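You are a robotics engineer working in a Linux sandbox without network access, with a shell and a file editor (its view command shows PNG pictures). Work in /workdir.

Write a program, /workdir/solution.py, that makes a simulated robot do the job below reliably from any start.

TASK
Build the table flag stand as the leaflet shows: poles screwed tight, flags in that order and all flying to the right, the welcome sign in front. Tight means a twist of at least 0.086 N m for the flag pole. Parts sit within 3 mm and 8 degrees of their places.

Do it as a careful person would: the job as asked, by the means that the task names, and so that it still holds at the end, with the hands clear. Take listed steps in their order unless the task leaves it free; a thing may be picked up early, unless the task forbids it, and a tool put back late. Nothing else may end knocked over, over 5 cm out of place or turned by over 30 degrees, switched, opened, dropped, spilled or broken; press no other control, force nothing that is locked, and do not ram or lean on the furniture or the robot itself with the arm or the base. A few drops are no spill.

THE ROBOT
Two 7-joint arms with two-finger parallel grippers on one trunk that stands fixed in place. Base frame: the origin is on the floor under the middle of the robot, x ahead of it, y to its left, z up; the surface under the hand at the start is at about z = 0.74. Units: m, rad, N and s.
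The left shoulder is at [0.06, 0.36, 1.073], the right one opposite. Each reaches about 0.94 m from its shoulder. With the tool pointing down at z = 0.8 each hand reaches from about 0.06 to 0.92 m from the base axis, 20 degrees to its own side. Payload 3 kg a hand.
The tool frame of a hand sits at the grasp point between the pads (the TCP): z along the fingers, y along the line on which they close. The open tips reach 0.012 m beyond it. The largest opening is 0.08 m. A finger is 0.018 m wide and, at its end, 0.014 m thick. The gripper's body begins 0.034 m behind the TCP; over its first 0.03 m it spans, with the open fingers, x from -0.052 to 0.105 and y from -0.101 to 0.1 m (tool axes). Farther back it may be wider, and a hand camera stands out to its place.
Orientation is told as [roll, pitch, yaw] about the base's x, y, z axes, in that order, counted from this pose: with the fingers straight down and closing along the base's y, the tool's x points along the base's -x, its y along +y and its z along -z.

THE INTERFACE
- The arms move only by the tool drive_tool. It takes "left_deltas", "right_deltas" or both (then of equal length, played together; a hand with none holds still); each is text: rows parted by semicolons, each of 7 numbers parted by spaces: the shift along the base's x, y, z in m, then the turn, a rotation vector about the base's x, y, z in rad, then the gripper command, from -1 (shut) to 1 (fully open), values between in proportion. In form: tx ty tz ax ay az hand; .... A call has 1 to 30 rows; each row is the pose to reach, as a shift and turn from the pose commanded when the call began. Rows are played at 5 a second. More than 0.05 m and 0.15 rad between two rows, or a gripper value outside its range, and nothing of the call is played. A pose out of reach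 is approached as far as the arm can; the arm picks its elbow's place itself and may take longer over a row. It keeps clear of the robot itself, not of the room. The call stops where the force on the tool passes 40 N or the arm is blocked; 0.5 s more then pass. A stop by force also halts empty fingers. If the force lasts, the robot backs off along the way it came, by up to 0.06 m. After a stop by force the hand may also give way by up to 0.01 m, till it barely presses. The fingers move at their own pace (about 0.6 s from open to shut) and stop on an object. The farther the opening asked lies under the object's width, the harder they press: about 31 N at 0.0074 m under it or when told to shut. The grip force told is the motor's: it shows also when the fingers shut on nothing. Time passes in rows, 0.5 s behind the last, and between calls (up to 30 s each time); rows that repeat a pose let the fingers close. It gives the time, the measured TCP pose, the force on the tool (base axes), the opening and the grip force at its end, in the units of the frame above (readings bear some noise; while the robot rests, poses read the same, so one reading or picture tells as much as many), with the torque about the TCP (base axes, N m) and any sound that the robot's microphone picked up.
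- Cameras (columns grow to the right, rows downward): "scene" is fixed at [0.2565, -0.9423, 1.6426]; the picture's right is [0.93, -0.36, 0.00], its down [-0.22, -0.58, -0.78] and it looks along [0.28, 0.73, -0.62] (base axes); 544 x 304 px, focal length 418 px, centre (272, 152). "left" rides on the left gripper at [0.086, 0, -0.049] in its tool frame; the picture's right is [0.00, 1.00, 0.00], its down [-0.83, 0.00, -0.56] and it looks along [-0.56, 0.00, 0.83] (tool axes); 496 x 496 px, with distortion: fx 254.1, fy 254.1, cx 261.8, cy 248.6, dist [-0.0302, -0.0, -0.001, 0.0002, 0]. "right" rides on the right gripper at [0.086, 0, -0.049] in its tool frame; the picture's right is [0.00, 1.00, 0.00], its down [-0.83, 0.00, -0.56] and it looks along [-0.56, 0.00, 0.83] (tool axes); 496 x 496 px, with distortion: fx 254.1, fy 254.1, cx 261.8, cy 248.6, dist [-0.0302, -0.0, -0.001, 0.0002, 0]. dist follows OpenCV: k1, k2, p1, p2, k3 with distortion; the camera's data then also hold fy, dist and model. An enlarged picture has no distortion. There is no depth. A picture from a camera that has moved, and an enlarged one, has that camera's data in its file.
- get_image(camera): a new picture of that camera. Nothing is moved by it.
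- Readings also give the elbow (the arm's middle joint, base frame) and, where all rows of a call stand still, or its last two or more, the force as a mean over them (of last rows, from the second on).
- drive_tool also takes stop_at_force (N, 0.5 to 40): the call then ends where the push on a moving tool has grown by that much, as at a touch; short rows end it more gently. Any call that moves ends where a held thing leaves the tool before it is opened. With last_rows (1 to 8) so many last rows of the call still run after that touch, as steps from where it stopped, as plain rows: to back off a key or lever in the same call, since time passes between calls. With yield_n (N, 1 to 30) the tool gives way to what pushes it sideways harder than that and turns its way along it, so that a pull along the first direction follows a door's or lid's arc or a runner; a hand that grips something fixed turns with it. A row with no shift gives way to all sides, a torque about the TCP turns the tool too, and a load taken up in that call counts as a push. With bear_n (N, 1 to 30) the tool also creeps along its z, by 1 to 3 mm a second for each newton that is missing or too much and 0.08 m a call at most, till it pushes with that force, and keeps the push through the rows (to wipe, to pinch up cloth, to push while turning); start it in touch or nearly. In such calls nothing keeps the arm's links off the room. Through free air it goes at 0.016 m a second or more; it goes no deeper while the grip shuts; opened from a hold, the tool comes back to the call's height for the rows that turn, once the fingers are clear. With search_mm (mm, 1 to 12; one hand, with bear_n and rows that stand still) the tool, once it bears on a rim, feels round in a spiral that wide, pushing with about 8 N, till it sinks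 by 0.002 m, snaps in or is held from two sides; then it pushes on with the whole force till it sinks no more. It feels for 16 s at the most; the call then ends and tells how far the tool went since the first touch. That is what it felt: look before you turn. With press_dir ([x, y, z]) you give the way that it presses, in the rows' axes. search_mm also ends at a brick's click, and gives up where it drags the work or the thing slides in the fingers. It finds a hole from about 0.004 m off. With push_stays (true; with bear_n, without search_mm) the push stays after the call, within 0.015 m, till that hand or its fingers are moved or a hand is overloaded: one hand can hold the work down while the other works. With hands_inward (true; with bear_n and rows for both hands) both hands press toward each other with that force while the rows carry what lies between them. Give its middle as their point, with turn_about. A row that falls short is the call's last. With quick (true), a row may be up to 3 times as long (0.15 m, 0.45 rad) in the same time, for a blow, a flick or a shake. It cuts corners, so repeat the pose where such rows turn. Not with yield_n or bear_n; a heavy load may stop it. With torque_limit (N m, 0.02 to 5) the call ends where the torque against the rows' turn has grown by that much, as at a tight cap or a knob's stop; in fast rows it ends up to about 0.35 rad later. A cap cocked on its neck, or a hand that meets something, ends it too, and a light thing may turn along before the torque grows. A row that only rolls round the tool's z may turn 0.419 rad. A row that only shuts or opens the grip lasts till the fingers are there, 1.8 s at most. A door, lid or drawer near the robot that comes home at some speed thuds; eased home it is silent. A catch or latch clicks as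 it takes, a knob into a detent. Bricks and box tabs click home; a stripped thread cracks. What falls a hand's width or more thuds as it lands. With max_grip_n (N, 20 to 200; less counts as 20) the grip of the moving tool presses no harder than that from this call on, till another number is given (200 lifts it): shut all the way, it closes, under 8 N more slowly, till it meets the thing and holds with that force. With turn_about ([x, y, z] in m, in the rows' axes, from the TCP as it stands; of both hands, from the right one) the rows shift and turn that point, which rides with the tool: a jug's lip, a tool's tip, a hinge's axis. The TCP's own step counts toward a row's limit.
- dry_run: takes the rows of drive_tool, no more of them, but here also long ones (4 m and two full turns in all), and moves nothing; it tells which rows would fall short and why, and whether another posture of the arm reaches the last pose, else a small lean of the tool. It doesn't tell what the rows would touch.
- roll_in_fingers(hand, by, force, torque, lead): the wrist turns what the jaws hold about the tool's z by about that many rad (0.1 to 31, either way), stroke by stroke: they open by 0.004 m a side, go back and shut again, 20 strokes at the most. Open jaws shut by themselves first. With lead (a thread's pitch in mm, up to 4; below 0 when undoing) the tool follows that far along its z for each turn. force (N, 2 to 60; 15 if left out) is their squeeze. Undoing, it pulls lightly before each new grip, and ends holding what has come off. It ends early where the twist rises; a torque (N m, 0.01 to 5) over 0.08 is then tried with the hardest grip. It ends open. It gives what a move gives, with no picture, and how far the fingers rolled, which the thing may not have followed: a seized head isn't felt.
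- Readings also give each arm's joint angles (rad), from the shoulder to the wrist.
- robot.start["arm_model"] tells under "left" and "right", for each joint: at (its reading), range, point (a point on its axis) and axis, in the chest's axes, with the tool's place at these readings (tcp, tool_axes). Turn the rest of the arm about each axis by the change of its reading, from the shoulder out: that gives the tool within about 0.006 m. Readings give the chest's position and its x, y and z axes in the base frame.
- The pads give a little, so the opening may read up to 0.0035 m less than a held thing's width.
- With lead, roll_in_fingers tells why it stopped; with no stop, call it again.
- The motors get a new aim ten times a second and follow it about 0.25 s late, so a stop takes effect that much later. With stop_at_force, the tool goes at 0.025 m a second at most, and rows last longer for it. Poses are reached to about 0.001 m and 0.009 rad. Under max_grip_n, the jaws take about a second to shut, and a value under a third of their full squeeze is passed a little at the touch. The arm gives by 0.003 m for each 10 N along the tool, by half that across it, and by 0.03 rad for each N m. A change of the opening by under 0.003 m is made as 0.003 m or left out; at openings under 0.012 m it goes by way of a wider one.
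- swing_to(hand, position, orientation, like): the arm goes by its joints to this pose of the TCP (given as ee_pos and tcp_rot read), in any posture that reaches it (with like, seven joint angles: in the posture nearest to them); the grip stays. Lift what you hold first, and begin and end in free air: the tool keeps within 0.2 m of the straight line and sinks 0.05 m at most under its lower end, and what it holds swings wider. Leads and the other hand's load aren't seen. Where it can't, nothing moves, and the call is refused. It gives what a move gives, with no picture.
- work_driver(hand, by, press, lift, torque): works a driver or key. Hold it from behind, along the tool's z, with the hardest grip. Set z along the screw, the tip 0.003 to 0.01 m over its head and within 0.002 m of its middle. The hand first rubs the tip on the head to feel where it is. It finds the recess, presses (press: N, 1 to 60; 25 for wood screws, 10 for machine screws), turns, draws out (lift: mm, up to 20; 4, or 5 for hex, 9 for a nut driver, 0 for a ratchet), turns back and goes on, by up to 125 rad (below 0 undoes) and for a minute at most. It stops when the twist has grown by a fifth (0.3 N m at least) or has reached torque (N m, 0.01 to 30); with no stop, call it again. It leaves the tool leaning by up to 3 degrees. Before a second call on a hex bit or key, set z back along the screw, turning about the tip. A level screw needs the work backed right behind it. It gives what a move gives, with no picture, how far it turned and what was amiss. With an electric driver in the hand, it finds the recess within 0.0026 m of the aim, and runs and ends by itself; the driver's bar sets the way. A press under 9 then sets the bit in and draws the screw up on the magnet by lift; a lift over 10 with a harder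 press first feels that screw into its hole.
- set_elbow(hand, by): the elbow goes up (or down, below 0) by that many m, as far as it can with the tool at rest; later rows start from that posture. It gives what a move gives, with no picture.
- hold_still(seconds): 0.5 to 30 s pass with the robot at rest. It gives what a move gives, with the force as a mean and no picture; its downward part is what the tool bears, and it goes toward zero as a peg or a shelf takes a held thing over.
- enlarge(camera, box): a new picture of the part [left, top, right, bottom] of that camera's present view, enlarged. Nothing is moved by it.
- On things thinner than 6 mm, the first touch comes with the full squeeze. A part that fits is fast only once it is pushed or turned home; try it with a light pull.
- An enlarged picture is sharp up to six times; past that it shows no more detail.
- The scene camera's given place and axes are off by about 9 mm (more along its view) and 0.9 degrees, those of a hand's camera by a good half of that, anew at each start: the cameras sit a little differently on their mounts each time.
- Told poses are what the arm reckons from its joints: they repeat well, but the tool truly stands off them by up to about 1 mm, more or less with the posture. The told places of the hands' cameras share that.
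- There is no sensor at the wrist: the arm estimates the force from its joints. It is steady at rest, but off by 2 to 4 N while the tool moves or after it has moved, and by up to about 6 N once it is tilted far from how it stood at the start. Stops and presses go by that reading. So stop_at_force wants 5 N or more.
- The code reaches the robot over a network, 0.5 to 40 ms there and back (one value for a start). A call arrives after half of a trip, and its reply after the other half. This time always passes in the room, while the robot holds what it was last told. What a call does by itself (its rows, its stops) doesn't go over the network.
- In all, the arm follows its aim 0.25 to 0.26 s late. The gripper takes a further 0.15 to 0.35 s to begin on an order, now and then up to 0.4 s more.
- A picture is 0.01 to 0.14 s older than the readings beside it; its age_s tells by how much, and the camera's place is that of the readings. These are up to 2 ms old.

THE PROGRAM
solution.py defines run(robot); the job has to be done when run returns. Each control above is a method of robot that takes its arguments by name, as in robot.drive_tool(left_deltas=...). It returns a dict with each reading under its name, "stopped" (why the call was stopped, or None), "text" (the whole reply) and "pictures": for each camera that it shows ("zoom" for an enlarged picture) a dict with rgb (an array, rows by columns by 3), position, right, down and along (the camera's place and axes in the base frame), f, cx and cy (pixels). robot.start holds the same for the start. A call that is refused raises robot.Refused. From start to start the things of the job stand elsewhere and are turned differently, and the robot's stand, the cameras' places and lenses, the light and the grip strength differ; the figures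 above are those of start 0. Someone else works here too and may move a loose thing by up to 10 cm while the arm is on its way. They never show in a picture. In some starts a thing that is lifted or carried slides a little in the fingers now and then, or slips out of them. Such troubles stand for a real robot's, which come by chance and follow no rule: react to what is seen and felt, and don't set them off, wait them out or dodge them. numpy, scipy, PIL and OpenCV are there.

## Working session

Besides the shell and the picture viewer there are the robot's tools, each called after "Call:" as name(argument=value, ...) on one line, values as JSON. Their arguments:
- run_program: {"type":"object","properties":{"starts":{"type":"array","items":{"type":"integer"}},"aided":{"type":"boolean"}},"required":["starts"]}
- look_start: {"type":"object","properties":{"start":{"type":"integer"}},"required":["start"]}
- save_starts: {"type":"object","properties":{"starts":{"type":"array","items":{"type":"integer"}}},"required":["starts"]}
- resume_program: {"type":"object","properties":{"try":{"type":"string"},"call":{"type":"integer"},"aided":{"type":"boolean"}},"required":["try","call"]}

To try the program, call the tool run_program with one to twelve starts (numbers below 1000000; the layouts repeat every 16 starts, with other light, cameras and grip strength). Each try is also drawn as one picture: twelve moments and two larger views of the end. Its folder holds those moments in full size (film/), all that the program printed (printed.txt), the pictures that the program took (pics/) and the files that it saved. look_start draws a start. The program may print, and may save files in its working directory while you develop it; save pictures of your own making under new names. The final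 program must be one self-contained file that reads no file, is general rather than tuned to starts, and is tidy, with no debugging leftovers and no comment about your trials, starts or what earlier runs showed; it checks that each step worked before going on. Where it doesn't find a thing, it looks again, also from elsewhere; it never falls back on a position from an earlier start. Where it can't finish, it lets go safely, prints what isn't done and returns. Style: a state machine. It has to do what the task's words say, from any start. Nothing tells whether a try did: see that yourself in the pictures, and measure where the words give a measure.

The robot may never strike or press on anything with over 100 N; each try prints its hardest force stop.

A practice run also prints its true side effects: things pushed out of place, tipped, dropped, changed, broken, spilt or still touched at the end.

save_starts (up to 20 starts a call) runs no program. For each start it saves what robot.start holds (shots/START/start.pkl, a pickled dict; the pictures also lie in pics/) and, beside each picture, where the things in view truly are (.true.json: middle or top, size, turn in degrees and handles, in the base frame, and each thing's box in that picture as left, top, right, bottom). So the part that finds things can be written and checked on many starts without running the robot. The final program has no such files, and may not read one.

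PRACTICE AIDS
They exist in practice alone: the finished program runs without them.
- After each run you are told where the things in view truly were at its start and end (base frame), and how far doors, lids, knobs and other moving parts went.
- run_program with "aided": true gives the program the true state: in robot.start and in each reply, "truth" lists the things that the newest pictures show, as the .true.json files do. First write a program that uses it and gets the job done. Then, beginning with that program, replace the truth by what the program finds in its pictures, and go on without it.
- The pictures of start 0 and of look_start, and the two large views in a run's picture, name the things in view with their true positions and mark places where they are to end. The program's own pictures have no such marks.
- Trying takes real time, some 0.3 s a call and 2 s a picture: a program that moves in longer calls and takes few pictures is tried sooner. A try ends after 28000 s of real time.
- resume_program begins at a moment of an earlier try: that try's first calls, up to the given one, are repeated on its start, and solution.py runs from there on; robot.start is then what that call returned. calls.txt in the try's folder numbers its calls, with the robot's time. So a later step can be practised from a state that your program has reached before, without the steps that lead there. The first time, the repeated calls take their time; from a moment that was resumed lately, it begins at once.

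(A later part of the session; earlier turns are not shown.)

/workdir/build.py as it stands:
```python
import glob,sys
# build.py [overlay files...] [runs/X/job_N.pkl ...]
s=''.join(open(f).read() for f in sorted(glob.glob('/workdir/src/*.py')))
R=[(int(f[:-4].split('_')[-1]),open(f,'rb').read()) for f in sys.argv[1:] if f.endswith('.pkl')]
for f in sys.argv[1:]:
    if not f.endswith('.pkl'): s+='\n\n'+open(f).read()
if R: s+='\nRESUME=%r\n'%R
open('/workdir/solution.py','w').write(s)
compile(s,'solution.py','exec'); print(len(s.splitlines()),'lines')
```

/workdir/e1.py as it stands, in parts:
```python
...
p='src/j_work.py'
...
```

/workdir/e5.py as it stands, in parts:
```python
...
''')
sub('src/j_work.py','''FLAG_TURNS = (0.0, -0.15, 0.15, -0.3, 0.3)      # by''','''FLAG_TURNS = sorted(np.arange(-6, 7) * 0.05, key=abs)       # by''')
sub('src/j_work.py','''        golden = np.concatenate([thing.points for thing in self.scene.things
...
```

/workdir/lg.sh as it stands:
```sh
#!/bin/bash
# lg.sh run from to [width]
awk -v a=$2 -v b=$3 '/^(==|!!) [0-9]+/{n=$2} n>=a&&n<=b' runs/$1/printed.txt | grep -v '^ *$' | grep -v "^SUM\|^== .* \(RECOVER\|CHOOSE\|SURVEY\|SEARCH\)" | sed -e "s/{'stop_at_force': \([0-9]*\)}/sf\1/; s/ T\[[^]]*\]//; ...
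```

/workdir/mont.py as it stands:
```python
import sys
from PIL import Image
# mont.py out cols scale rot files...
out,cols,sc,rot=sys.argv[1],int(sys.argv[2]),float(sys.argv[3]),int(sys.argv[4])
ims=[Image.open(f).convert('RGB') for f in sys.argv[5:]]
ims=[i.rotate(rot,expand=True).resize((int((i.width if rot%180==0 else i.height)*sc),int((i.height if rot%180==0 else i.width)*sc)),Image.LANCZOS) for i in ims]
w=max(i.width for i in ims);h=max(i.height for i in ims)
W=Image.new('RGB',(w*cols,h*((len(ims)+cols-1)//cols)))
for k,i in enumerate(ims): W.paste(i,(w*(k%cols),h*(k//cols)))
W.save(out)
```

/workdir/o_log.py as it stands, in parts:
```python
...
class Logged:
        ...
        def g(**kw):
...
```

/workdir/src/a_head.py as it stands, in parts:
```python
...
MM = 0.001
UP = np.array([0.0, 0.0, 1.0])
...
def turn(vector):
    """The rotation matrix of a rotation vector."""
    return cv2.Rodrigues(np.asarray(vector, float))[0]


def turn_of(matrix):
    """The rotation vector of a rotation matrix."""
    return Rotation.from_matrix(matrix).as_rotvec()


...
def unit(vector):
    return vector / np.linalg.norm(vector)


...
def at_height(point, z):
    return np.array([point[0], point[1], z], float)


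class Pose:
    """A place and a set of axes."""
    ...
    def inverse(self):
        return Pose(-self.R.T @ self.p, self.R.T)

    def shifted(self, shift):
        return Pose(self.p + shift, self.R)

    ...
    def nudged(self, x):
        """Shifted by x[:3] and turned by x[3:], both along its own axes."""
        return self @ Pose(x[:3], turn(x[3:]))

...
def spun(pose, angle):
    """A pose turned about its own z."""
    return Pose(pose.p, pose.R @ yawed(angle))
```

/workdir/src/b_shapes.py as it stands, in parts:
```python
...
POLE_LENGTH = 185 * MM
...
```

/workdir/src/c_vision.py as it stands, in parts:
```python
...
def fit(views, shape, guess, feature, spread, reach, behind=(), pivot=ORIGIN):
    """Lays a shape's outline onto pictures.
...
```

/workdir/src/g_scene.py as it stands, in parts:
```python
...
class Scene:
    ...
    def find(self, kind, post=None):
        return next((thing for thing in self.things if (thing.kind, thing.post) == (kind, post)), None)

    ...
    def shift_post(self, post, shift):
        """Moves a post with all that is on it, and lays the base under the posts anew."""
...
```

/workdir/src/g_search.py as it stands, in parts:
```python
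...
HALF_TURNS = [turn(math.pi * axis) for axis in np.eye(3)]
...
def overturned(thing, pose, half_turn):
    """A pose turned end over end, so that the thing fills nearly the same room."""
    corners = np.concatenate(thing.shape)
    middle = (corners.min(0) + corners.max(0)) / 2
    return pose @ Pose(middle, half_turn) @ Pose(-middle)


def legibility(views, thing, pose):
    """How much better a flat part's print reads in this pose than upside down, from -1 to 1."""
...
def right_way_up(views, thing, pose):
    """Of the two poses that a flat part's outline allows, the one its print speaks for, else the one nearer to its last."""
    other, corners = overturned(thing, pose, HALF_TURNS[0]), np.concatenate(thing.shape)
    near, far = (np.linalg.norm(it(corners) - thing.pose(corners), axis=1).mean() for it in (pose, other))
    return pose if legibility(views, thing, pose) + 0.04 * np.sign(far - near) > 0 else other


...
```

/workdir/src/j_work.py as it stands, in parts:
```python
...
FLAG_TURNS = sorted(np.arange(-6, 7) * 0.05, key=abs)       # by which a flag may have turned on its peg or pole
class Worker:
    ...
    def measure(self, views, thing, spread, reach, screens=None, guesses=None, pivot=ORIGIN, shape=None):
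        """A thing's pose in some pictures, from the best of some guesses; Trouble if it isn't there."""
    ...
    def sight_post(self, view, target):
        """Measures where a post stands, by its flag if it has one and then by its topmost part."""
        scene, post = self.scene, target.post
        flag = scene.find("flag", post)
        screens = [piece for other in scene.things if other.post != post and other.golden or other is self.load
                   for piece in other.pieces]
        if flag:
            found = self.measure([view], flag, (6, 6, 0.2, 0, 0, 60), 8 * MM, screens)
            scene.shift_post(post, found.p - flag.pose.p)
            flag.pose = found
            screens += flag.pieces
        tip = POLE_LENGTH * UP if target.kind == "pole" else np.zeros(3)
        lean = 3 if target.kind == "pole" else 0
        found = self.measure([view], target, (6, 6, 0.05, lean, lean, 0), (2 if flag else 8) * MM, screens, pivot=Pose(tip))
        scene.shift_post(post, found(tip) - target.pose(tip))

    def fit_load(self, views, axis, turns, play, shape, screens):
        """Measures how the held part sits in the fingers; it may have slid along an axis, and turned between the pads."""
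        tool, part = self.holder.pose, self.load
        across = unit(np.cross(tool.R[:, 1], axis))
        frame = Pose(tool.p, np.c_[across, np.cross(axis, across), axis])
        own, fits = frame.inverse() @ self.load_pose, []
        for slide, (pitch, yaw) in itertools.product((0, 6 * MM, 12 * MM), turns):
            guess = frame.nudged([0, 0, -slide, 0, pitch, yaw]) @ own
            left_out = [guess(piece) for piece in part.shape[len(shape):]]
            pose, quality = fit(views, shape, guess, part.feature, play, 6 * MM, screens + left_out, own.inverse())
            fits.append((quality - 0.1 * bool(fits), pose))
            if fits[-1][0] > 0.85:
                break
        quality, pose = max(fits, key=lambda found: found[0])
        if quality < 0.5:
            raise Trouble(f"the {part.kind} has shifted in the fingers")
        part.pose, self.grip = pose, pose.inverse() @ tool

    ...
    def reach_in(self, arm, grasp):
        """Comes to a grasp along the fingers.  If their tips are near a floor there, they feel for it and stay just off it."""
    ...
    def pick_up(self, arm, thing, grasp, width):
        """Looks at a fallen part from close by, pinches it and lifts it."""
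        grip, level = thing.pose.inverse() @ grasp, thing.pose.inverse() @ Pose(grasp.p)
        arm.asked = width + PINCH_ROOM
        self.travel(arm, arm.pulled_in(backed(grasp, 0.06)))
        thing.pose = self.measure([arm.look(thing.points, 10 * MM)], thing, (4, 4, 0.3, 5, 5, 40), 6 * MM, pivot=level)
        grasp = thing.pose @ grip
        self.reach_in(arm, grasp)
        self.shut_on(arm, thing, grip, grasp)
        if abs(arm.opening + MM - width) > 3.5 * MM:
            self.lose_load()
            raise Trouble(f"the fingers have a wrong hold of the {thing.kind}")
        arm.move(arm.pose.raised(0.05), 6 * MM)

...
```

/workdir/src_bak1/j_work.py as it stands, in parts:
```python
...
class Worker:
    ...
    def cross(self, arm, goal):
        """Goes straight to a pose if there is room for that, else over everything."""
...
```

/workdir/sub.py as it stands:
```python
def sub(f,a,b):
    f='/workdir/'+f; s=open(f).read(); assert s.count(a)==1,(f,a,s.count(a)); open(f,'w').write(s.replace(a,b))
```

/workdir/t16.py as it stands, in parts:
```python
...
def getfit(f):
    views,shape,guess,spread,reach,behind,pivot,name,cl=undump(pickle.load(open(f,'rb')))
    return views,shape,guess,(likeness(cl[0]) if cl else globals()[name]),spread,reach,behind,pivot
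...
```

```bash
cd /workdir; ./lg.sh 051_start70 540 920 170 | grep -v "^  #" | awk '/^  fit/{n++; if(n>4) next} !/^  fit/{n=0} {print}' | cut -c1-210 | head -120
```

```text
== 540 FIT t1372 w2159
  fit_544_151 q1.00 d[-0.21 -0.44  0.27] r[-14.   8.  -0.]
  fit_544_152 q0.83 d[0.9  0.01 0.  ] r[ 0.  0. 77.]
  fit_544_153 q1.00 d[-0.11  0.5  -0.  ] r[ 0. -0. -0.]
== 550 CHECK t1390 w2187
  fit_553_154 q0.98 d[-0.88 -1.41  0.6 ] r[-78.  64.   0.]
check finial 3 0.6 0.0
== 553 TAKE t1393 w2193 finial 2 left 0.2 [ 0.   0.  22.8] tilt 0  
  fit_559_155 q0.96 d[-0.95  1.77  0.03] r[-0.  0. -0.]
  fit_565_156 q1.00 d[-0.36  0.25  0.61] r[9. 9. 0.]
== 565 FIT t1414 w2212
  fit_570_157 q0.99 d[0.   0.44 0.03] r[19. -5.  0.]
  fit_570_158 q0.28 d[-7.68  1.24 -0.02] r[ 0. -0. 10.]
!! 570 FIT: a flag is not where it was expected ['thread_on', 'line_up', 'sight_post', 'measure']
   text: ["left joints allow a turn about the tool's z of: [2.793, -3.142]"] [[0.309, 0.312, 0.009, 1.827, 0.005, 0.99, -0.99], [-0.668, -0.539, -0.005, 2.475, -0.003, 1.
== 598 FIT t1456 w2269
  fit_605_159 q0.91 d[-0.04  0.13  0.1 ] r[ 6.  3. -0.]
  fit_605_160 q0.91 d[-0.22 -1.36 -0.03] r[-0.  0. 62.]
  fit_605_161 q0.90 d[0.52 0.29 0.  ] r[ 0.  0. -0.]
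== 612 CHECK t1480 w2302
  fit_615_162 q0.93 d[-0.21  0.25  0.09] r[68. 62.  0.]
check finial 2 0.1 0.0
== 615 TAKE t1483 w2307 finial 1 left 0.3 [ 0.   0.  22.8] tilt 0  
  fit_619_163 q0.96 d[-0.16  0.93  0.01] r[0. 0. 0.]
  fit_625_164 q1.00 d[0.36 0.29 0.71] r[  7. -11.  -0.]
== 625 FIT t1500 w2324
  fit_630_165 q1.00 d[ 0.46 -0.09  0.18] r[ -7. -17.  -0.]
  fit_630_166 q0.51 d[7.98 1.44 0.03] r[ 0.  0. 26.]
  fit_630_167 q0.00 d[0. 0. 0.] r[0. 0. 0.]
!! 630 FIT: a pole is not where it was expected ['thread_on', 'line_up', 'sight_post', 'measure']
   text: ["left joints allow a turn about the tool's z of: [2.793, -2.967]"] [[0.164, 0.18, 0.007, 2.016, 0.003, 0.935, -0.88], [-0.67, -0.541, -0.003, 2.475, -0.002, 1.2
== 658 FIT t1540 w2392
  fit_665_168 q1.00 d[ 0.   -0.07 -0.03] r[-4.  0. -0.]
  fit_665_169 q0.47 d[ 7.52  0.24 -0.01] r[-0.  0. 68.]
!! 665 FIT: a flag is not where it was expected ['thread_on', 'line_up', 'sight_post', 'measure']
   text: ["left joints allow a turn about the tool's z of: [2.269, -3.491]"] [[0.152, 0.26, 0.035, 1.901, 0.023, 0.979, -1.396], [-0.668, -0.541, -0.005, 2.475, -0.003, 1
== 693 PUT_DOWN t1585 w2460
  fit_699_170 q1.00 d[0.18 0.05 0.27] r[ 3. -6. -0.]
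  fit_705_171 q0.96 d[-0.98  0.25  0.04] r[0. 0. 0.]
== 705 TAKE t1609 w2491 finial 1 left 0.3 [ 0.  -0.  22.8] tilt 0  
  fit_707_172 q0.97 d[-0.1   0.01  0.02] r[0. 0. 0.]
  fit_716_173 q1.00 d[ 0.32 -0.06  0.31] r[ -3. -11.   0.]
== 716 FIT t1621 w2504
  fit_721_174 q1.00 d[ 0.43 -0.06  0.28] r[ -2. -15.  -0.]
  fit_721_175 q0.36 d[ 0.52  0.99 -0.01] r[ 0.  0. 18.]
!! 721 FIT: a flag is not where it was expected ['thread_on', 'line_up', 'sight_post', 'measure']
   text: ["left joints allow a turn about the tool's z of: [1.745, -4.014]"] [[0.391, 0.103, -0.199, 2.119, 0.04, 0.925, -1.925], [-0.668, -0.541, -0.005, 2.475, -0.003, 
== 749 FIT t1662 w2562
  fit_756_176 q1.00 d[0.26 0.04 0.28] r[ 3. -7. -0.]
  fit_756_177 q0.84 d[-7.62 -1.44 -0.15] r[-0.  0. 50.]
  fit_756_178 q1.00 d[-0.03  0.4   0.  ] r[ 0. -0.  0.]
== 762 CHECK t1687 w2598
  fit_765_179 q0.98 d[-0.57  0.14  0.15] r[  2. -33.  -0.]
check finial 1 0.2 0.0
== 765 TAKE t1690 w2603 finial 0 left 0.2 [ 0.   0.  22.8] tilt 0  
  fit_769_180 q0.97 d[-0.91 -0.08  0.03] r[ 0. -0. -0.]
  fit_774_181 q1.00 d[-0.33  0.08  0.32] r[ 4. 10. -0.]
== 774 FIT t1704 w2619
  fit_779_182 q0.94 d[-0.31  0.1   0.23] r[5. 8. 0.]
  fit_779_183 q0.91 d[0.25 0.04 0.  ] r[ 0.  0. -6.]
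  fit_779_184 q1.00 d[-0.01  0.06  0.  ] r[ 0.  0. -0.]
== 789 CHECK t1727 w2658
  fit_792_185 q0.98 d[-1.47 -0.75 -0.31] r[14. 91.  0.]
check finial 0 -0.3 0.0
== 792 TAKE t1730 w2662 sign None right 2.0 [40.  0. 39.] tilt 25  
== 802 PUT_DOWN t1748 w2682
== 814 TAKE t1774 w2717 sign 4 left 1.4 [ 0.  0. 35.] tilt 0  
== 824 FIT t1795 w2737
  fit_829_186 q0.94 d[-1.03  0.26 -0.02] r[0. 0. 0.]
  fit_837_187 q0.95 d[-0.73 -0.4   0.  ] r[0. 0. 0.]
== 841 CHECK t1824 w2776
  fit_842_188 q0.70 d[ 0.96  0.   -0.02] r[0. 0. 0.]
  fit_842_189 q0.93 d[-0.88  0.22  1.91] r[16. -1. -1.]
check sign 4 1.9 -0.1
== 842 REVISIT t1824 w2777
== 847 CHECK t1840 w2788
  fit_850_190 q0.88 d[-1.56 -0.72 -0.21] r[ 3. 21.  7.]
  fit_850_191 q0.75 d[-1.52 -0.49 -0.48] r[ 3. 18. 53.]
  fit_850_192 q0.89 d[-1.58 -0.62 -0.22] r[  5.  21. -43.]
  fit_850_193 q0.60 d[-1.02 -0.74  0.46] r[14.  7. 91.]
check flag 3 -0.1 4.5
== 850 MEND t1843 w2792
  fit_856_203 q0.96 d[ 0.2  -0.63 -1.35] r[-0.  0. -6.]
== 866 CHECK t1869 w2815
  fit_869_204 q0.94 d[-1.37 -0.93  0.49] r[ 9. 19. -6.]
  fit_869_205 q0.92 d[-1.3  -1.04  0.52] r[ 8. 18. 44.]
  fit_869_206 q0.95 d[-1.37 -0.9   0.49] r[  9.  18. -56.]
check flag 3 0.5 -0.4
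== 869 REVISIT t1872 w2820
== 874 CHECK t1882 w2826
  fit_877_207 q0.86 d[-0.78  0.2  -0.45] r[-2. 16. 11.]
  fit_877_208 q0.59 d[-0.53  0.1  -1.04] r[ 1. 20. 53.]
  fit_877_209 q0.82 d[-0.68  0.65 -0.2 ] r[  7.  10. -35.]
  fit_877_210 q0.70 d[-0.67 -0.03 -0.79] r[ -4.  16. 108.]
check flag 2 -0.2 5.0
== 877 MEND t1885 w2832
  fit_879_220 q0.83 d[ 0.55  0.42 -6.06] r[ 2.  0. -7.]
  fit_879_221 q0.83 d[ 0.54  0.45 -6.05] r[ 2.  0. 42.]
  fit_879_222 q0.46 d[ 0.67 -3.88 -6.34] r[-1.  0.  1.]
  fit_879_223 q0.49 d[ 1.32  0.53 -6.24] r[ 0.  0. 78.]
== 886 CHECK t1900 w2847
  fit_889_233 q0.99 d[-0.53  0.36  0.23] r[ 3. 16.  3.]
check flag 2 0.2 0.2
== 889 REVISIT t1903 w2851
== 894 CHECK t1914 w2859
  fit_897_234 q0.99 d[-0.89 -0.56 -0.78] r[ 2. 18. 14.]
check flag 1 -0.2 5.4
== 897 MEND t1917 w2862
  fit_899_235 q0.92 d[ 0.39  0.19 -1.14] r[-0.  0. -3.]
  fit_899_236 q0.90 d[ 0.56  0.19 -0.  ] r[ 0.  0. -4.]
  fit_899_237 q0.92 d[ 0.41  0.16 -1.17] r[ -0.   0. -53.]
  fit_899_238 q0.91 d[ 0.54  0.22 -0.  ] r[-0.  0.  1.]
== 905 CHECK t1930 w2877
  fit_908_248 q0.99 d[-0.34 -0.01 -0.47] r[ 5. 15. -4.]
check flag 1 -0.5 -0.2
== 908 REVISIT t1933 w2881
== 909 CHECK t1936 w2883
  fit_912_249 q0.99 d[-1.3  -0.83  0.28] r[-3. 18. 12.]
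check flag 0 0.0 0.5
== 912 FINISH t1939 w2886
```

```bash
cd /workdir; grep "^check flag" runs/051_start70/printed.txt | tr '\n' ';'; echo; ./lg.sh 051_start70 400 552 170 | grep -v "^  #" | awk '/^  fit/{n++; if(n>4) next} !/^  fit/{n=0} {print}' | cut -c1-130 | tail -52; cd runs/051_start70; python ../../mont.py ../../v/m.png 3 0.8 0 fit_544_152.jpg fit_570_158.jpg fit_605_160.jpg fit_630_166.jpg fit_665_169.jpg fit_721_175.jpg
```

```text
check flag 3 0.1 -0.3;check flag 2 0.3 0.8;check flag 1 0.7 0.2;check flag 0 -0.2 0.1;check flag 3 -0.1 4.5;check flag 3 0.5 -0.4;check flag 2 -0.2 5.0;check flag 2 0.2 0.2;check flag 1 -0.2 5.4;check flag 1 -0.5 -0.2;check flag 0 0.0 0.5;
  fit_422_103 q0.42 d[0.31 1.   0.79] r[10. 19. 53.]
  fit_422_104 q0.83 d[ 0.21 -1.02 -0.11] r[-15.  16. -32.]
  fit_422_105 q0.27 d[ 0.64  0.08 -0.44] r[ 1. 13. 46.]
check flag 2 0.3 0.8
== 422 SWING t1150 w1826 yellow None right 3.1 [ 0.  0. 51.] tilt 15  
  fit_426_115 q0.96 d[ 0.42  3.28 -0.07] r[-1. -0.  0.]
  fit_431_116 q1.00 d[-0.    0.5   0.04] r[-1.  0. 24.]
== 431 TAKE t1174 w1863 yellow None right 2.4 [30. -0. 45.] tilt 15  
  fit_433_117 q0.97 d[ 0.01  0.19 -0.13] r[ 3.  0. -3.]
  fit_438_118 q0.95 d[-0.2  -0.29  0.54] r[-3.  5.  3.]
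== 438 PUT_DOWN t1186 w1885
  fit_441_119 q0.96 d[ 0.41  0.01 -0.02] r[  1. -10.  -0.]
  fit_449_120 q0.98 d[-0.59 -0.52 -0.12] r[ 2.  0. -4.]
== 449 TAKE t1208 w1928 yellow 1 left 1.3 [ 0.  0. 47.] tilt 0  
  fit_455_121 q0.92 d[ 0.01 -1.4   0.02] r[-2.  1. -0.]
  fit_455_122 q0.58 d[ 0.09 -1.4   0.04] r[-2.  0. 17.]
  fit_455_123 q0.92 d[-0.06 -1.4   0.02] r[ -1.   1. -50.]
  fit_455_124 q0.59 d[ 0.18 -1.39  0.02] r[-2.  0. 60.]
== 460 FIT t1228 w1950
  fit_464_135 q1.00 d[-0.31 -0.09 -0.1 ] r[-2.  9. -1.]
  fit_464_136 q1.00 d[-1.31  0.39  0.  ] r[0. 0. 0.]
== 473 CHECK t1249 w1990
  fit_476_137 q0.99 d[0.12 0.05 0.66] r[ 5. 10.  4.]
check flag 1 0.7 0.2
== 476 SWING t1252 w1996 blue None right 3.6 [ 57.34 -40.15  39.  ] tilt 15  
  fit_482_138 q1.00 d[0.65 1.39 0.  ] r[ 1.  1. -4.]
  fit_487_139 q1.00 d[-0.37  0.56 -0.08] r[-0.  0. 24.]
== 487 TAKE t1275 w2022 blue None right 2.8 [70.  0. 39.] tilt 15  
  fit_489_140 q1.00 d[-0.52  0.19  0.06] r[-0.  0.  2.]
  fit_494_141 q1.00 d[-0.24 -0.17  0.26] r[1. 6. 2.]
== 494 PUT_DOWN t1286 w2036
  fit_497_142 q0.96 d[-0.25 -0.16  0.27] r[-2.  6.  1.]
  fit_506_143 q1.00 d[0.61 0.36 0.05] r[ 0. -0. -4.]
== 506 TAKE t1310 w2073 blue 0 left 0.7 [ 0.  0. 47.] tilt 0  
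  fit_512_144 q0.98 d[ 0.1  -0.92  0.01] r[0. 1. 1.]
  fit_517_145 q0.96 d[0.   0.   0.04] r[ 1. -0.  4.]
== 517 FIT t1330 w2093
  fit_521_146 q0.95 d[ 0.1   0.05 -0.04] r[-0. -2. -1.]
  fit_521_147 q1.00 d[-0.38  0.46 -0.  ] r[-0. -0. -0.]
== 526 CHECK t1348 w2130
  fit_529_148 q0.95 d[ 0.29 -0.98 -0.25] r[ 2. 12.  2.]
check flag 0 -0.2 0.1
== 529 TAKE t1351 w2137 finial 3 right 0.3 [ 0.   0.  22.8] tilt 0  
  fit_535_149 q0.96 d[ 0.13 -0.51  0.02] r[ 0. -0.  0.]
  fit_540_150 q1.00 d[-0.33 -0.15 -0.05] r[-6. 10.  0.]
== 540 FIT t1372 w2159
  fit_544_151 q1.00 d[-0.21 -0.44  0.27] r[-14.   8.  -0.]
  fit_544_152 q0.83 d[0.9  0.01 0.  ] r[ 0.  0. 77.]
  fit_544_153 q1.00 d[-0.11  0.5  -0.  ] r[ 0. -0. -0.]
== 550 CHECK t1390 w2187
  fit_553_154 q0.98 d[-0.88 -1.41  0.6 ] r[-78.  64.   0.]
check finial 3 0.6 0.0
```

View /workdir/v/m.png

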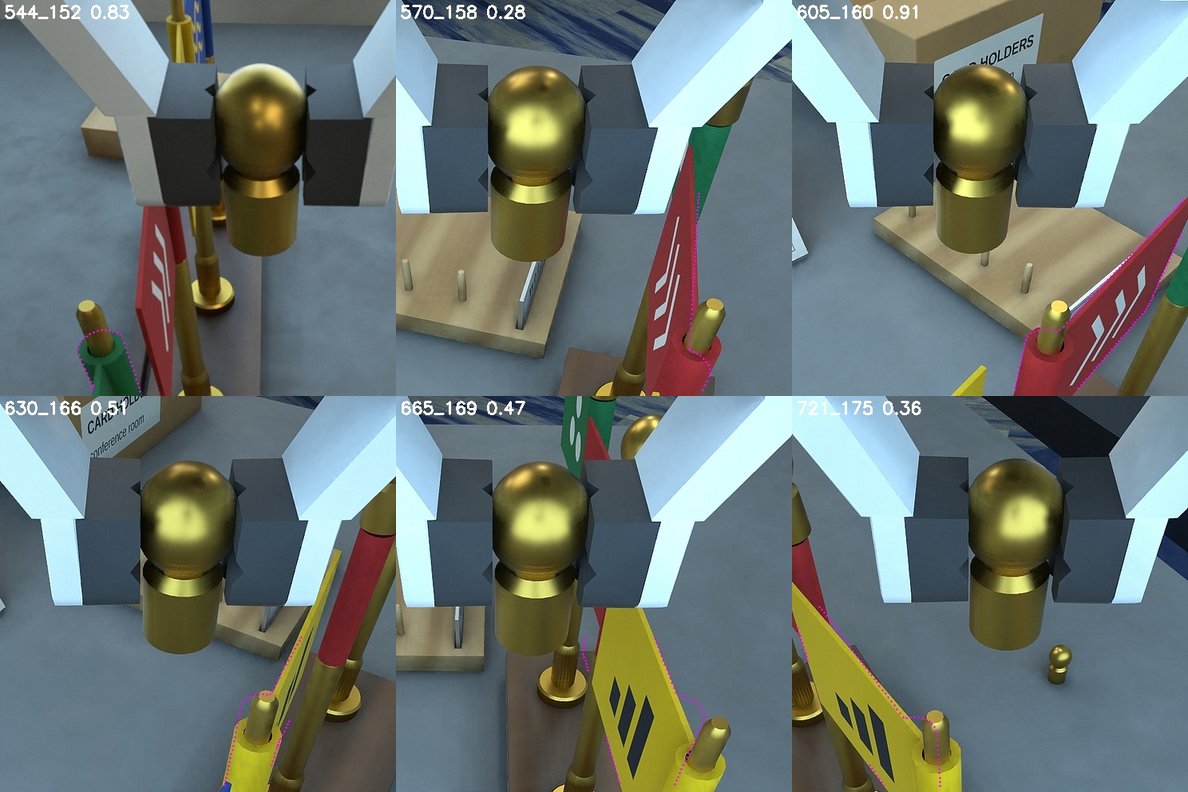

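```bash
cd /workdir; ./lg.sh 051_start71 720 902 190 | awk '/^  fit/{n++; if(n>2) next} !/^  fit/{n=0} {print}' | grep -v "   text" | head -64; ./lg.sh 051_start71 210 219 330 | tail -3
```

```text
== 726 PICK_UP t1675 w2530 sign None right 3.2 [ -0.02 -10.5   18.  ] tilt 2 w36 
  fit_732_387 q0.95 d[-1.02  0.19  0.26] r[ 1.  3. -3.]
  #734 drive r n5 sf9 p[509.9, 213.5, 758.3] F[-0.7, 1.0, 0.2] op46.0 g0  
  #735 drive r n9 sf7 p[510.4, 214.2, 754.0] F[0.1, -1.0, 0.6] op46.0 g0 stop9 force on the tool changed 
!! 738 PICK_UP: the fingers missed the sign ['pick_up', 'shut_on']
  fit_782_388 q1.00 d[1.16 0.93 1.07] r[107.  -1.  -3.]
  fit_782_389 q1.00 d[0.   0.03 0.  ] r[ 1. -0. -0.]
  locate 782 sign [0.49 0.22 0.74] (array([0.47, 0.21, 0.74]), 88)
   B sign  None [0.495, 0.216, 0.742] -87 lean 88 
== 782 PICK_UP t1759 w2619 sign None left 3.1 [-0.02 10.5  18.  ] tilt 2 w36 
  fit_786_390 q0.99 d[ 0.22 -0.19 -0.2 ] r[-1.  0.  2.]
  #789 drive l n5 sf9 p[490.2, 214.1, 758.9] F[-0.1, -0.1, 1.9] op46.0 g0  
  #790 drive l n10 sf7 p[490.2, 214.0, 753.7] F[-1.6, 0.3, 3.6] op46.0 g0 stop9 force on the tool changed  
!! 793 PICK_UP: the fingers missed the sign ['pick_up', 'shut_on']
  fit_835_391 q1.00 d[ 1.87 -0.19 -1.08] r[13.  8.  4.]
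  fit_835_392 q1.00 d[ 0.  0. -0.] r[ 0. -0.  0.]
  locate 835 sign [0.47 0.22 0.74] (array([0.45, 0.21, 0.74]), 88)
   B sign  None [0.473, 0.217, 0.742] -89 lean 88 
== 835 PICK_UP t1835 w2707 sign None right 4.5 [-0.01 10.5  18.  ] tilt 2 w36 
  fit_841_393 q0.98 d[ 0.63 -0.22 -0.3 ] r[-1. -1. -2.]
  #843 drive r n5 sf9 p[468.7, 214.7, 758.5] F[-0.3, 0.2, 0.1] op46.0 g0  
  #844 drive r n9 sf7 p[468.2, 214.4, 753.3] F[-0.5, -0.2, 0.2] op46.0 g0 stop9 force on the tool changed 
!! 847 PICK_UP: the fingers missed the sign ['pick_up', 'shut_on']
  fit_891_394 q1.00 d[0.91 1.22 0.81] r[101.   8.   0.]
  fit_891_395 q1.00 d[0.   0.02 0.  ] r[1. 0. 0.]
  locate 891 sign [0.45 0.22 0.74] (array([0.43, 0.21, 0.74]), 89)
   B sign  None [0.452, 0.218, 0.742] -87 lean 89 
== 891 PICK_UP t1918 w2796 sign None left 4.0 [-0.01 10.5  18.  ] tilt 1 w36 
  fit_895_396 q1.00 d[ 0.07 -0.15 -0.27] r[-1.  0.  1.]
  #897 drive l n5 sf9 p[448.5, 214.9, 757.8] F[-0.1, 0.0, 3.3] op46.0 g0  
  #898 drive l n9 sf7 p[448.1, 215.0, 753.0] F[-0.1, 0.5, 2.5] op46.0 g0 stop9 force on the tool changed  
== 901 HAND_OVER t1942 w2817
  #908 drive r n5 sf9 p[443.1, -17.5, 912.8] F[0.0, -1.8, -0.7] op12.9 g0  
  #909 drive r n7 sf7 p[442.7, -15.3, 906.8] F[0.0, -1.7, 0.0] op12.9 g0  
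  #912 drive l n9 sf12 p[456.6, 50.4, 887.3] F[1.4, 2.8, 1.3] op44.9 g0  
  fit_216_30 q0.96 d[ 0.25 -0.46 -0.  ] r[-0.  0.  0.]
!! 218 FIT: the left arm did not arrive (it fell short) ['thread_on', 'line_up', 'follow']
   text: ["left joints allow a turn about the tool's z of: [3.316, -2.967]"] [[0.175, 0.394, 0.325, 1.824, -0.131, 0.918, -0.731], [-0.668, -0.543, -0.005, 2.477, -0.003, 1.206, -0.674]]
```

```bash
cd /workdir; ./lg.sh 051_start74 285 400 190 | awk '/^  fit/{n++; if(n>1) next} !/^  fit/{n=0} {print}' | grep -v "   text\|^  #" | head -40; ./lg.sh 051_start74 790 1000 190 | grep -v "   text\|^  fit\|^  #" | head -40
```

```text
== 289 CHECK t466 w737
  fit_292_34 q0.96 d[-0.35 -0.61  1.  ] r[ 0. -0.  0.]
check rosette 0 1.0 0.0
== 292 TAKE t469 w743 finial None right 3.2 [ 0.   0.  22.8] tilt 35  
  fit_298_35 q0.93 d[0.84 0.56 0.04] r[ 0. -0.  0.]
  fit_303_36 q0.98 d[ 0.01 -0.45 10.95] r[-10.  -2.   0.]
== 303 PUT_DOWN t492 w771
!! 303 PUT_DOWN: there is no room to put a finial down ['put_down', 'put_down']
== 305 HAND_OVER t498 w781
!! 305 HAND_OVER: the finial can't be handed over ['hand_over', 'hand_over']
== 307 HAND_OVER t503 w787
!! 307 HAND_OVER: the finial can't be handed over ['hand_over', 'hand_over']
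== 309 HAND_OVER t508 w793
!! 309 HAND_OVER: the finial can't be handed over ['hand_over', 'hand_over']
== 311 LAY_DOWN t513 w799
  fit_357_37 q0.93 d[ 0.65  1.37 -0.1 ] r[ 46. -26.   0.]
  locate 357 finial [ 0.54 -0.    0.74] (array([ 0.52, -0.  ,  0.75]), 85)
   B finial  None [0.532, -0.004, 0.748] 69 lean 85 
   cpu 16
== 357 PICK_UP t578 w894 finial None left 2.5 [-0.14  7.67  3.78] tilt 12 w13 
  fit_363_41 q0.93 d[-0.13 -0.31  1.09] r[ 2. -4. -0.]
== 376 HAND_OVER t626 w939
  fit_385_42 q0.88 d[-0.4  -0.13 -1.32] r[56.  3. -2.]
== 394 PUT_DOWN t664 w1003
  fit_398_43 q1.00 d[-0.39 -0.4   0.12] r[-11.   6.  -0.]
  fit_404_44 q0.98 d[0.21 0.13 0.01] r[ 0. -0.  0.]
== 796 FIT t1759 w2728
!! 797 FIT: the part has slipped out of the right hand ['thread_on', 'line_up', 'travel', 'follow', 'play', 'call']
  locate 840 flag [ 0.75 -0.18  0.74] (array([ 0.77, -0.18,  0.76]), 52)
   B flag blue None [0.742, -0.215, 0.776] -100 lean 52 
== 840 PUSH t1815 w2806 blue None right 1.8 [-17.05   1.71  63.5 ] tilt 0  [ 0.01 -0.09  0.  ]
   B flag blue None [0.741, -0.377, 0.776] -111 lean 52 
== 877 PUSH t1873 w2874 blue None right 1.3 [49.97 -4.17 71.  ] tilt 0  [ 0.03 -0.01  0.  ]
  locate 926 flag [ 0.75 -0.26  0.74] (array([ 0.77, -0.25,  0.76]), 54)
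   B flag blue None [0.759, -0.298, 0.778] -79 lean 54 
== 926 PUSH t1949 w2951 blue None right 1.8 [45.37 20.29 36.84] tilt 0  [-0.04 -0.05  0.  ]
  locate 973 flag [ 0.76 -0.27  0.74] (array([ 0.77, -0.26,  0.79]), 90)
   B flag blue None [0.741, -0.301, 0.771] -172 lean 90 
== 973 PICK_UP t2024 w3022 blue None right 2.2 [-2.72  7.52 28.  ] tilt 0 w56 
== 984 HAND_OVER t2044 w3038
!! 993 HAND_OVER: the flag has shifted in the fingers ['hand_over', 'fit_load']
== 996 HAND_OVER t2079 w3108
```

```bash
cd /workdir; ./lg.sh 051_start74 292 304 190 | head -12;  ./lg.sh 051_start74 984 1000 190 | grep -v "^  #"| head -26; cd runs/051_start74; python ../../mont.py ../../v/m.png 3 0.8 0 fit_298_35.jpg fit_303_36.jpg $(ls fit_993_*.jpg | head -1)
```

```text
== 292 TAKE t469 w743 finial None right 3.2 [ 0.   0.  22.8] tilt 35  
  fit_298_35 q0.93 d[0.84 0.56 0.04] r[ 0. -0.  0.]
  #300 drive r n7 sf9 p[897.8, -117.1, 762.9] F[1.2, 1.1, 0.4] op31.8 g0  
  fit_303_36 q0.98 d[ 0.01 -0.45 10.95] r[-10.  -2.   0.]
== 303 PUT_DOWN t492 w771
!! 303 PUT_DOWN: there is no room to put a finial down ['put_down', 'put_down']
   text: ["right joints allow a turn about the tool's z of: [5.585, -0.698]"] [[-0.319, -0.775, -0.014, 2.634, -0.01, 1.281, -0.33], [0.279, 1.293, 0.003, 0.934, -0.052, 0.302, -3.084]]
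== 984 HAND_OVER t2044 w3038
  fit_993_203 q0.28 d[-0.38 -6.32  1.06] r[-15.   1.   7.]
  fit_993_204 q0.26 d[-1.32 -1.02  0.25] r[3. 8. 3.]
  fit_993_205 q0.44 d[-5.94  0.23 -5.4 ] r[ 3.  4. 31.]
  fit_993_206 q0.19 d[-2.32 -1.2  -1.46] r[ 6. 12.  8.]
  fit_993_207 q0.20 d[ 2.16 -0.01  4.4 ] r[-16.  -0.  10.]
  fit_993_208 q0.54 d[-0.55  3.36 -1.16] r[  5. -18. -42.]
  fit_993_209 q0.26 d[-1.94  4.74  0.5 ] r[  1.   0. -19.]
  fit_993_210 q0.30 d[-0.84  5.46 -3.58] r[ 5. 10.  9.]
  fit_993_211 q0.21 d[-2.45  4.8  -0.72] r[  8.  13. -21.]
  fit_993_212 q0.11 d[-0.84  4.29  1.81] r[-28.   2. -24.]
  fit_993_213 q0.57 d[ 3.27  9.7  -2.01] r[ 25.  -7. -59.]
  fit_993_214 q0.15 d[2.82 5.72 4.17] r[ 16. -18. -28.]
  fit_993_215 q0.14 d[1.49 6.06 0.4 ] r[-1.  1. 18.]
  fit_993_216 q0.12 d[3.34 4.56 4.12] r[  7. -12. -29.]
  fit_993_217 q0.14 d[1.22 6.55 0.97] r[-3.  2. 10.]
!! 993 HAND_OVER: the flag has shifted in the fingers ['hand_over', 'fit_load']
   text: ["left joints allow a turn about the tool's z of: [2.443, -3.142]"] [[0.394, 0.105, -0.272, 2.463, 1.215, 0.935, -1.169], [0.314, 0.543, 0.435, 1.977, 1.3, 0.431, -0.274]]
== 996 HAND_OVER t2079 w3108
  fit_1006_218 q0.42 d[-0.38 -4.75 -0.97] r[ -1. -11.  -8.]
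  fit_1006_219 q0.23 d[-1.67 -1.15 -4.4 ] r[ 1. 14. -9.]
  fit_1006_220 q0.45 d[-4.85  0.08 -3.8 ] r[ 3. -2. 33.]
  fit_1006_221 q0.17 d[-2.88 -1.06 -1.94] r[  6.   9. -23.]
  fit_1006_222 q0.17 d[ 2.18  0.14 -2.15] r[-10.   9.   6.]
  fit_1006_223 q0.60 d[-0.79  3.71 -0.16] r[  3. -12. -47.]
  fit_1006_224 q0.23 d[-1.85  4.57 -0.53] r[ -1.   2. -35.]
```

View /workdir/v/m.png

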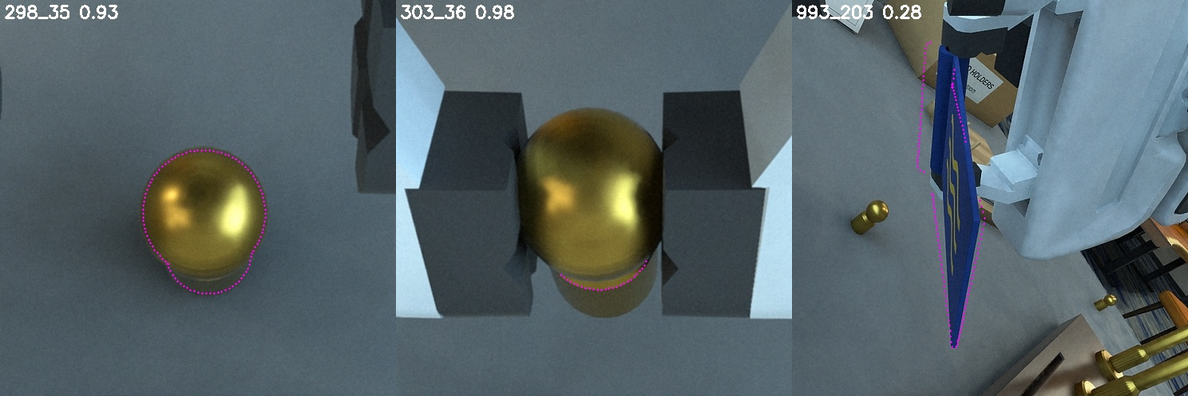

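```bash
cd /workdir; python - <<'E'
from sub import sub
sub('src/j_work.py','''        flag = scene.find("flag", post)
        screens = [piece for other in scene.things if other.post != post and other.golden or other is self.load
                   for piece in other.pieces]
        if flag:
            found = self.measure([view], flag, (6, 6, 0.2, 0, 0, 60), 8 * MM, screens)
            scene.shift_post(post, found.p - flag.pose.p)
            flag.pose = found
            screens += flag.pieces
        tip = POLE_LENGTH * UP if target.kind == "pole" else np.zeros(3)
        lean = 3 if target.kind == "pole" else 0
        found = self.measure([view], target, (6, 6, 0.05, lean, lean, 0), (2 if flag else 8) * MM, screens, pivot=Pose(tip))
''','''        flag, guess = scene.find("flag", post), target.pose
        screens = [piece for other in scene.things if other.post != post and other.golden or other is self.load
                   for piece in other.pieces]
        if flag:
            found = self.measure([view], flag, (6, 6, 0.2, 0, 0, 60), 8 * MM, screens, [spun(flag.pose, angle) for angle in FLAG_TURNS])
            guess, flag.pose = guess.shifted(at_height(found.p - flag.pose.p, 0)), Pose(flag.pose.p, found.R)
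            screens += [found(piece) for piece in flag.shape]
        tip = POLE_LENGTH * UP if target.kind == "pole" else np.zeros(3)
        lean = 3 if target.kind == "pole" else 0
        found = self.measure([view], target, (6, 6, 0.05, lean, lean, 0), (2 if flag else 8) * MM, screens, [guess], Pose(tip))
''')
sub('src/j_work.py','''        grasp = thing.pose @ grip
        self.reach_in(arm, grasp)
''','''        grasp = thing.pose @ grip
        if abs(slope := grasp.R[2, 1]) < 0.07:      # both tips have to come close to the floor
            grasp = Pose(grasp.p, turn(slope * unit(np.cross(UP, grasp.R[:, 1]))) @ grasp.R)
        self.reach_in(arm, grasp)
''')
sub('src/j_work.py','''        for slide, (pitch, yaw) in itertools.product((0, 6 * MM, 12 * MM), turns):
''','''        for slide, (pitch, yaw) in itertools.product(MM * np.array([0, 6, 12, -6]), turns):
''')
sub('src/g_search.py','''    """Of the two poses that a flat part's outline allows, the one its print speaks for, else the one nearer to its last."""
    other, corners = overturned(thing, pose, HALF_TURNS[0]), np.concatenate(thing.shape)
    near, far = (np.linalg.norm(it(corners) - thing.pose(corners), axis=1).mean() for it in (pose, other))
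    return pose if legibility(views, thing, pose) + 0.04 * np.sign(far - near) > 0 else other
''','''    """Of the poses that a flat part's outline allows, the one its print speaks for, else the one nearest to its last."""
    def distance(way):
        return np.linalg.norm(way(np.concatenate(thing.shape)) - thing.corners, axis=1).mean()

    other = overturned(thing, pose, HALF_TURNS[0])
    if thing.kind == "sign":    # its two faces are alike
        pose, other = (min(way, overturned(thing, way, HALF_TURNS[2]), key=distance) for way in (pose, other))
    return pose if legibility(views, thing, pose) + 0.04 * np.sign(distance(other) - distance(pose)) > 0 else other
''')
E
python build.py o_log.py o_r.py; cat t16.py; sed -n 60,200p src/c_vision.py
```

```text
2857 lines
from dev import *
exec(open('o_log.py').read().split('_fit=fit')[0]); exec('def dump'+open('o_log.py').read().split('def dump')[1].split('def checkpoint')[0])
def getfit(f):
    views,shape,guess,spread,reach,behind,pivot,name,cl=undump(pickle.load(open(f,'rb')))
    return views,shape,guess,(likeness(cl[0]) if cl else globals()[name]),spread,reach,behind,pivot
if __name__=='__main__':
  ims=[]
  for f in sorted(glob.glob('runs/02[12]_start4/fit_*.pkl')):
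    a=list(getfit(f))
    if tuple(a[4])!=(2,0.3,2,30,30,0): continue
    o=[]
    for sp in ((2,0.3,2,30,30,0),(0.4,0.3,3,15,15,0),(0.2,0.2,3,8,8,0)):
        a[4]=sp; p,q=fit(*a); d=a[2].inverse()@p; o.append('q%.2f %s'%(q,d([0,0,0.0228])*1000-(0,0,22.8)))
    print(f[-14:],*o,sep='   ')
    ims.append(cv2.imread(f[:-3]+'jpg'))
  grid(ims,5,flip=False,sc=0.75)
        """The mask of the pixels that convex pieces (in the base frame) cover."""
        mask, eye = np.zeros(self.rgb.shape[:2], np.uint8), self.eye
        for piece in pieces:
            depth = (piece - eye.p) @ eye.R[:, 2] - 5 * MM
            ahead, shares = piece[depth > 0, None], depth[depth > 0, None] / (depth[depth > 0, None] - depth[depth <= 0])
            if len(ahead):      # what lies behind the camera is cut off
                corners = np.concatenate([ahead, ahead + shares[..., None] * (piece[depth <= 0] - ahead)], 1).reshape(-1, 3)
                hull = cv2.convexHull(np.clip(self.project(corners, eye), -2e4, 2e4).astype(np.float32))
                cv2.fillConvexPoly(mask, np.round(16 * hull).astype(np.int32), 1, shift=4)
        return mask

    def hand_pieces(self):
        """The fingers and the gripper's body, a little too large, in the base frame."""
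        half = self.opening / 2 / MM
        pieces = [brick((-26, 26), (-105, 105), (-45, -33.5))]
        for side in (-1, 1):
            pieces.append(brick((-10.5, 10.5), side * (half + np.array([-1.5, 16])), (-13, 13.5)))
            pieces.append(np.r_[brick((-11, 11), side * (half + np.array([5, 18])), (-5,)),
                                brick((-13, 13), side * (half + np.array([3, 30])), (-36, -24))])
        tool = self.tool
        return [tool(piece) for piece in pieces]


def ramp(value, low, high):
    return np.clip((value - low) / (high - low), 0, 1)


def brass(a, b, light):
    return np.minimum(b, 1.0)


def steel(a, b, light):
    return light - 1.5 * np.clip(b, -0.1, 0.4)


def likeness(tint):
    """A feature that is highest where the picture has this tint."""
    return lambda a, b, light: -np.minimum(np.hypot(a - tint[0], b - tint[1]), 0.8)


def outline(view, pieces, hidden, step=3.0):
    """Points along the visible outline of convex pieces: where they are in space, and their normals in the picture."""
    blocked = view.cover(pieces) | hidden
    points, normals = [], []
    for piece in pieces:
        pixels = view.project(piece)
        corners = cv2.convexHull(pixels.astype(np.float32), returnPoints=False)[:, 0]
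        following = np.roll(corners, -1)
        edge = pixels[following] - pixels[corners]
        length = np.linalg.norm(edge, axis=1) + 1e-9
        way = np.r_[0, np.cumsum(length)]
        along = np.arange(step / 2, way[-1], max(step, way[-1] / 1500))
        k = np.searchsorted(way, along) - 1
        share = ((along - way[k]) / length[k])[:, None]
        point = piece[corners[k]] * (1 - share) + piece[following[k]] * share
        normal = np.c_[edge[k, 1], -edge[k, 0]] / length[k, None]
        outside = np.round(view.project(point) + 2 * normal).astype(int)
        seen = np.all((outside > 4) & (outside < np.array(view.size) - 5), axis=1)
        seen[seen] = blocked[outside[seen, 1], outside[seen, 0]] == 0
        points.append(point[seen])
        normals.append(normal[seen])
    return np.concatenate(points), np.concatenate(normals)


def best_overlay(feature, pixels, normals, reach, stretch):
    """An outline's pixels, shifted by up to reach and stretched by up to that share, where they lie best on edges."""
    smooth = cv2.GaussianBlur(cv2.pyrDown(feature), (0, 0), 0.7)
    slope = np.dstack([cv2.Sobel(smooth, -1, 1, 0), cv2.Sobel(smooth, -1, 0, 1)]) / 16
    slope /= np.linalg.norm(slope, axis=2, keepdims=True) + 0.02
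    rarity = 1 / (((normals @ normals[::4].T) ** 4).mean(1) + 0.05)    # so that the ends of a slim shape count, too
    inward = -normals * rarity[:, None] / rarity.sum()
    reach = max(1, round(reach / 2))
    border = reach + 60
    slope = cv2.copyMakeBorder(slope, *[border] * 4, cv2.BORDER_CONSTANT)
    offsets = np.arange(-reach, reach + 1) / reach
    dislike = 0.03 * (offsets[:, None] ** 2 + offsets ** 2)
    spokes = pixels - pixels.mean(0)
    count = min(6, int(stretch * np.abs(spokes).max() / 3))
    tries = []
    for share in np.linspace(-1, 1, 2 * count + 1) * bool(count):
        stretched = pixels + share * min(stretch, 0.2) * spokes
        spots = np.round(stretched / 2).astype(int) + border
        low, high = spots.min(0), spots.max(0) + 1
        template = np.zeros((high[1] - low[1], high[0] - low[0], 2), np.float32)
        np.add.at(template, (spots[:, 1] - low[1], spots[:, 0] - low[0]), inward)
        window = slope[low[1] - reach:high[1] + reach, low[0] - reach:high[0] + reach]
        _, score, _, corner = cv2.minMaxLoc(cv2.matchTemplate(window, template, cv2.TM_CCORR) - dislike)
        tries.append((score - 0.02 * share ** 2, stretched + 2 * (np.array(corner) - reach)))
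    return max(tries, key=lambda scored: scored[0])[1]


def nearest_edges(feature, pixels, normals, reach):
    """How far along each normal the feature falls off most steeply, and by how much."""
    steps = np.arange(-reach - 1.5, reach + 1.6, 0.5)
    spots = (pixels[:, None] + normals[:, None] * steps[:, None]).astype(np.float32)
    profile = cv2.remap(feature, spots[..., 0], spots[..., 1], cv2.INTER_CUBIC, borderMode=cv2.BORDER_REPLICATE)
    fall = profile[:, :-4] - profile[:, 4:]
    k = fall[:, 1:-1].argmax(1) + 1
    before, peak, after = (fall[np.arange(len(k)), k + j] for j in (-1, 0, 1))
    return steps[k + 2] + 0.5 * np.clip(0.5 * (before - after) / np.minimum(before - 2 * peak + after, -1e-6), -1, 1), peak


def fit(views, shape, guess, feature, spread, reach, behind=(), pivot=ORIGIN):
    """Lays a shape's outline onto pictures.

    spread tells how far (mm, mrad) the pose may differ from the guess, along and about the axes of the pivot,
    a pose in the shape's frame; reach is how far off the guess may look; behind lists pieces that hide the shape.
    Returns the pose and the share of the outline that has an edge under it.
    """
    spread = np.maximum(np.array(spread, float), 1e-3)
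    maps = [feature(*view.tints()).astype(np.float32) for view in views]
    eyes = [view.eye for view in views]
    masks = [cv2.dilate(view.cover(view.hand_pieces() + list(behind)), np.ones((7, 7), np.uint8)) for view in views]
    anchor = guess @ pivot

    def posed(x):
        return anchor.nudged(x[:6] * spread * MM) @ pivot.inverse()

    def misfit(x, matches):
        pose = posed(x)
        gaps = [weight * (((view.project(pose(own), eye) - spots) * normals).sum(1) + x[6])
                for view, eye, own, normals, spots, weight in matches]
        return np.concatenate(gaps)

    x = np.zeros(7)
    for window in (None, 7, 4, 3, 3):
        pose, matches, hits = posed(x), [], []
        for view, eye, picture, mask in zip(views, eyes, maps, masks):
            points, normals = outline(view, [pose(piece) for piece in shape], mask)
            if len(points) < 12:
                continue
            pixels, scale = view.project(points), view.scale(points.mean(0))
            if window is None:
                depth = min(reach, MM * np.linalg.norm(spread[:3] * (view.eye.R[:, 2] @ anchor.R)))
                spots = best_overlay(picture, pixels, normals, reach * scale, depth * scale / view.f)
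                weight = np.ones(len(pixels))
            else:
                grain = max(1.0, 0.18 * MM * scale)
                offset, strength = nearest_edges(picture, pixels, normals, round(window * grain))
                spots = pixels + normals * offset[:, None]
                miss = (offset - x[6]) / grain
```

```bash
cd /workdir; cat > t78.py <<'E'
from t16 import *
a=list(getfit('runs/051_start74/fit_303_36.pkl')); g=a[2]
for slide in (0,6,12,-6):
  for reach in (6,2):
    a[2]=g@Pose([0,0,-slide*MM]); a[5]=reach*MM; p,q=fit(*a); print(slide,reach,'q%.2f'%q,(g.inverse()@p).p*1000)
import subprocess
for f in sorted(glob.glob('runs/051_start74/fit_993_203.pkl')+glob.glob('runs/051_start74/fit_1006_218.pkl')):
  a=list(getfit(f)); g=a[2]; piv=g@a[7]
  for slide in (0,-6):
    for pitch in (0,0.15,-0.15,0.3,-0.3):
      a[2]=piv.nudged([0,0,-slide*MM,0,pitch,0])@a[7].inverse(); p,q=fit(*a); print(slide,pitch,'q%.2f'%q,(piv.inverse()@p@a[7]).p*1000,turn_of((piv.inverse()@p@a[7]).R))
E
python t78.py
```

```text
0 6 q0.98 [ 0.01 -0.45 10.95]
0 2 q1.00 [ 0.5  -0.09  0.82]
6 6 q1.00 [ 0.25 -0.21 -0.2 ]
6 2 q1.00 [ 0.25 -0.21 -0.2 ]
12 6 q1.00 [-0.02 -0.34 -1.25]
12 2 q1.00 [-0.01 -0.34 -1.21]
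-6 6 q1.00 [ 0.26 -0.34 11.82]
-6 2 q1.00 [ 0.26 -0.34 11.82]
0 0 q0.42 [ 2.19 -1.01 -4.19] [ 0.   -0.01 -0.01]
0 0.15 q0.23 [ 1.42 -4.35 -0.88] [-0.    0.14  0.01]
0 -0.15 q0.45 [ 4.59 -3.78  2.36] [-0.   -0.12 -0.  ]
0 0.3 q0.17 [ 2.49 -1.87 -1.07] [-0.01  0.28  0.01]
0 -0.3 q0.17 [-2.14 -2.2  -1.11] [ 0.   -0.29  0.01]
-6 0 q0.37 [6.4  4.59 1.39] [ 0.01  0.01 -0.03]
-6 0.15 q0.22 [ 1.88 -3.15 -0.72] [-0.01  0.15  0.01]
-6 -0.15 q0.43 [-4.7   4.19  4.72] [ 0.   -0.14 -0.  ]
-6 0.3 q0.10 [ 3.61  0.91 -0.73] [-0.02  0.35 -0.01]
-6 -0.3 q0.19 [-1.58 -2.23 -0.95] [ 0.01 -0.28  0.02]
0 0 q0.28 [ 2.39  0.96 -5.44] [0.01 0.01 0.01]
0 0.15 q0.26 [ 1.31  0.3  -0.87] [-0.01  0.15  0.01]
0 -0.15 q0.44 [ 5.3  -5.37  2.93] [-0.   -0.12  0.  ]
0 0.3 q0.19 [ 2.12 -1.38 -1.3 ] [-0.01  0.31  0.01]
0 -0.3 q0.20 [-1.89  4.28 -0.94] [ 0.01 -0.29  0.01]
-6 0 q0.32 [2.23 5.33 0.01] [ 0.01  0.   -0.01]
-6 0.15 q0.24 [ 1.72  0.06 -1.  ] [-0.    0.22  0.  ]
-6 -0.15 q0.40 [-5.14  5.19  6.3 ] [ 0.   -0.16 -0.  ]
-6 0.3 q0.14 [ 4.9  -2.95  6.64] [0.01 0.27 0.01]
-6 -0.3 q0.20 [-1.34  4.42 -0.77] [ 0.02 -0.28  0.01]
```

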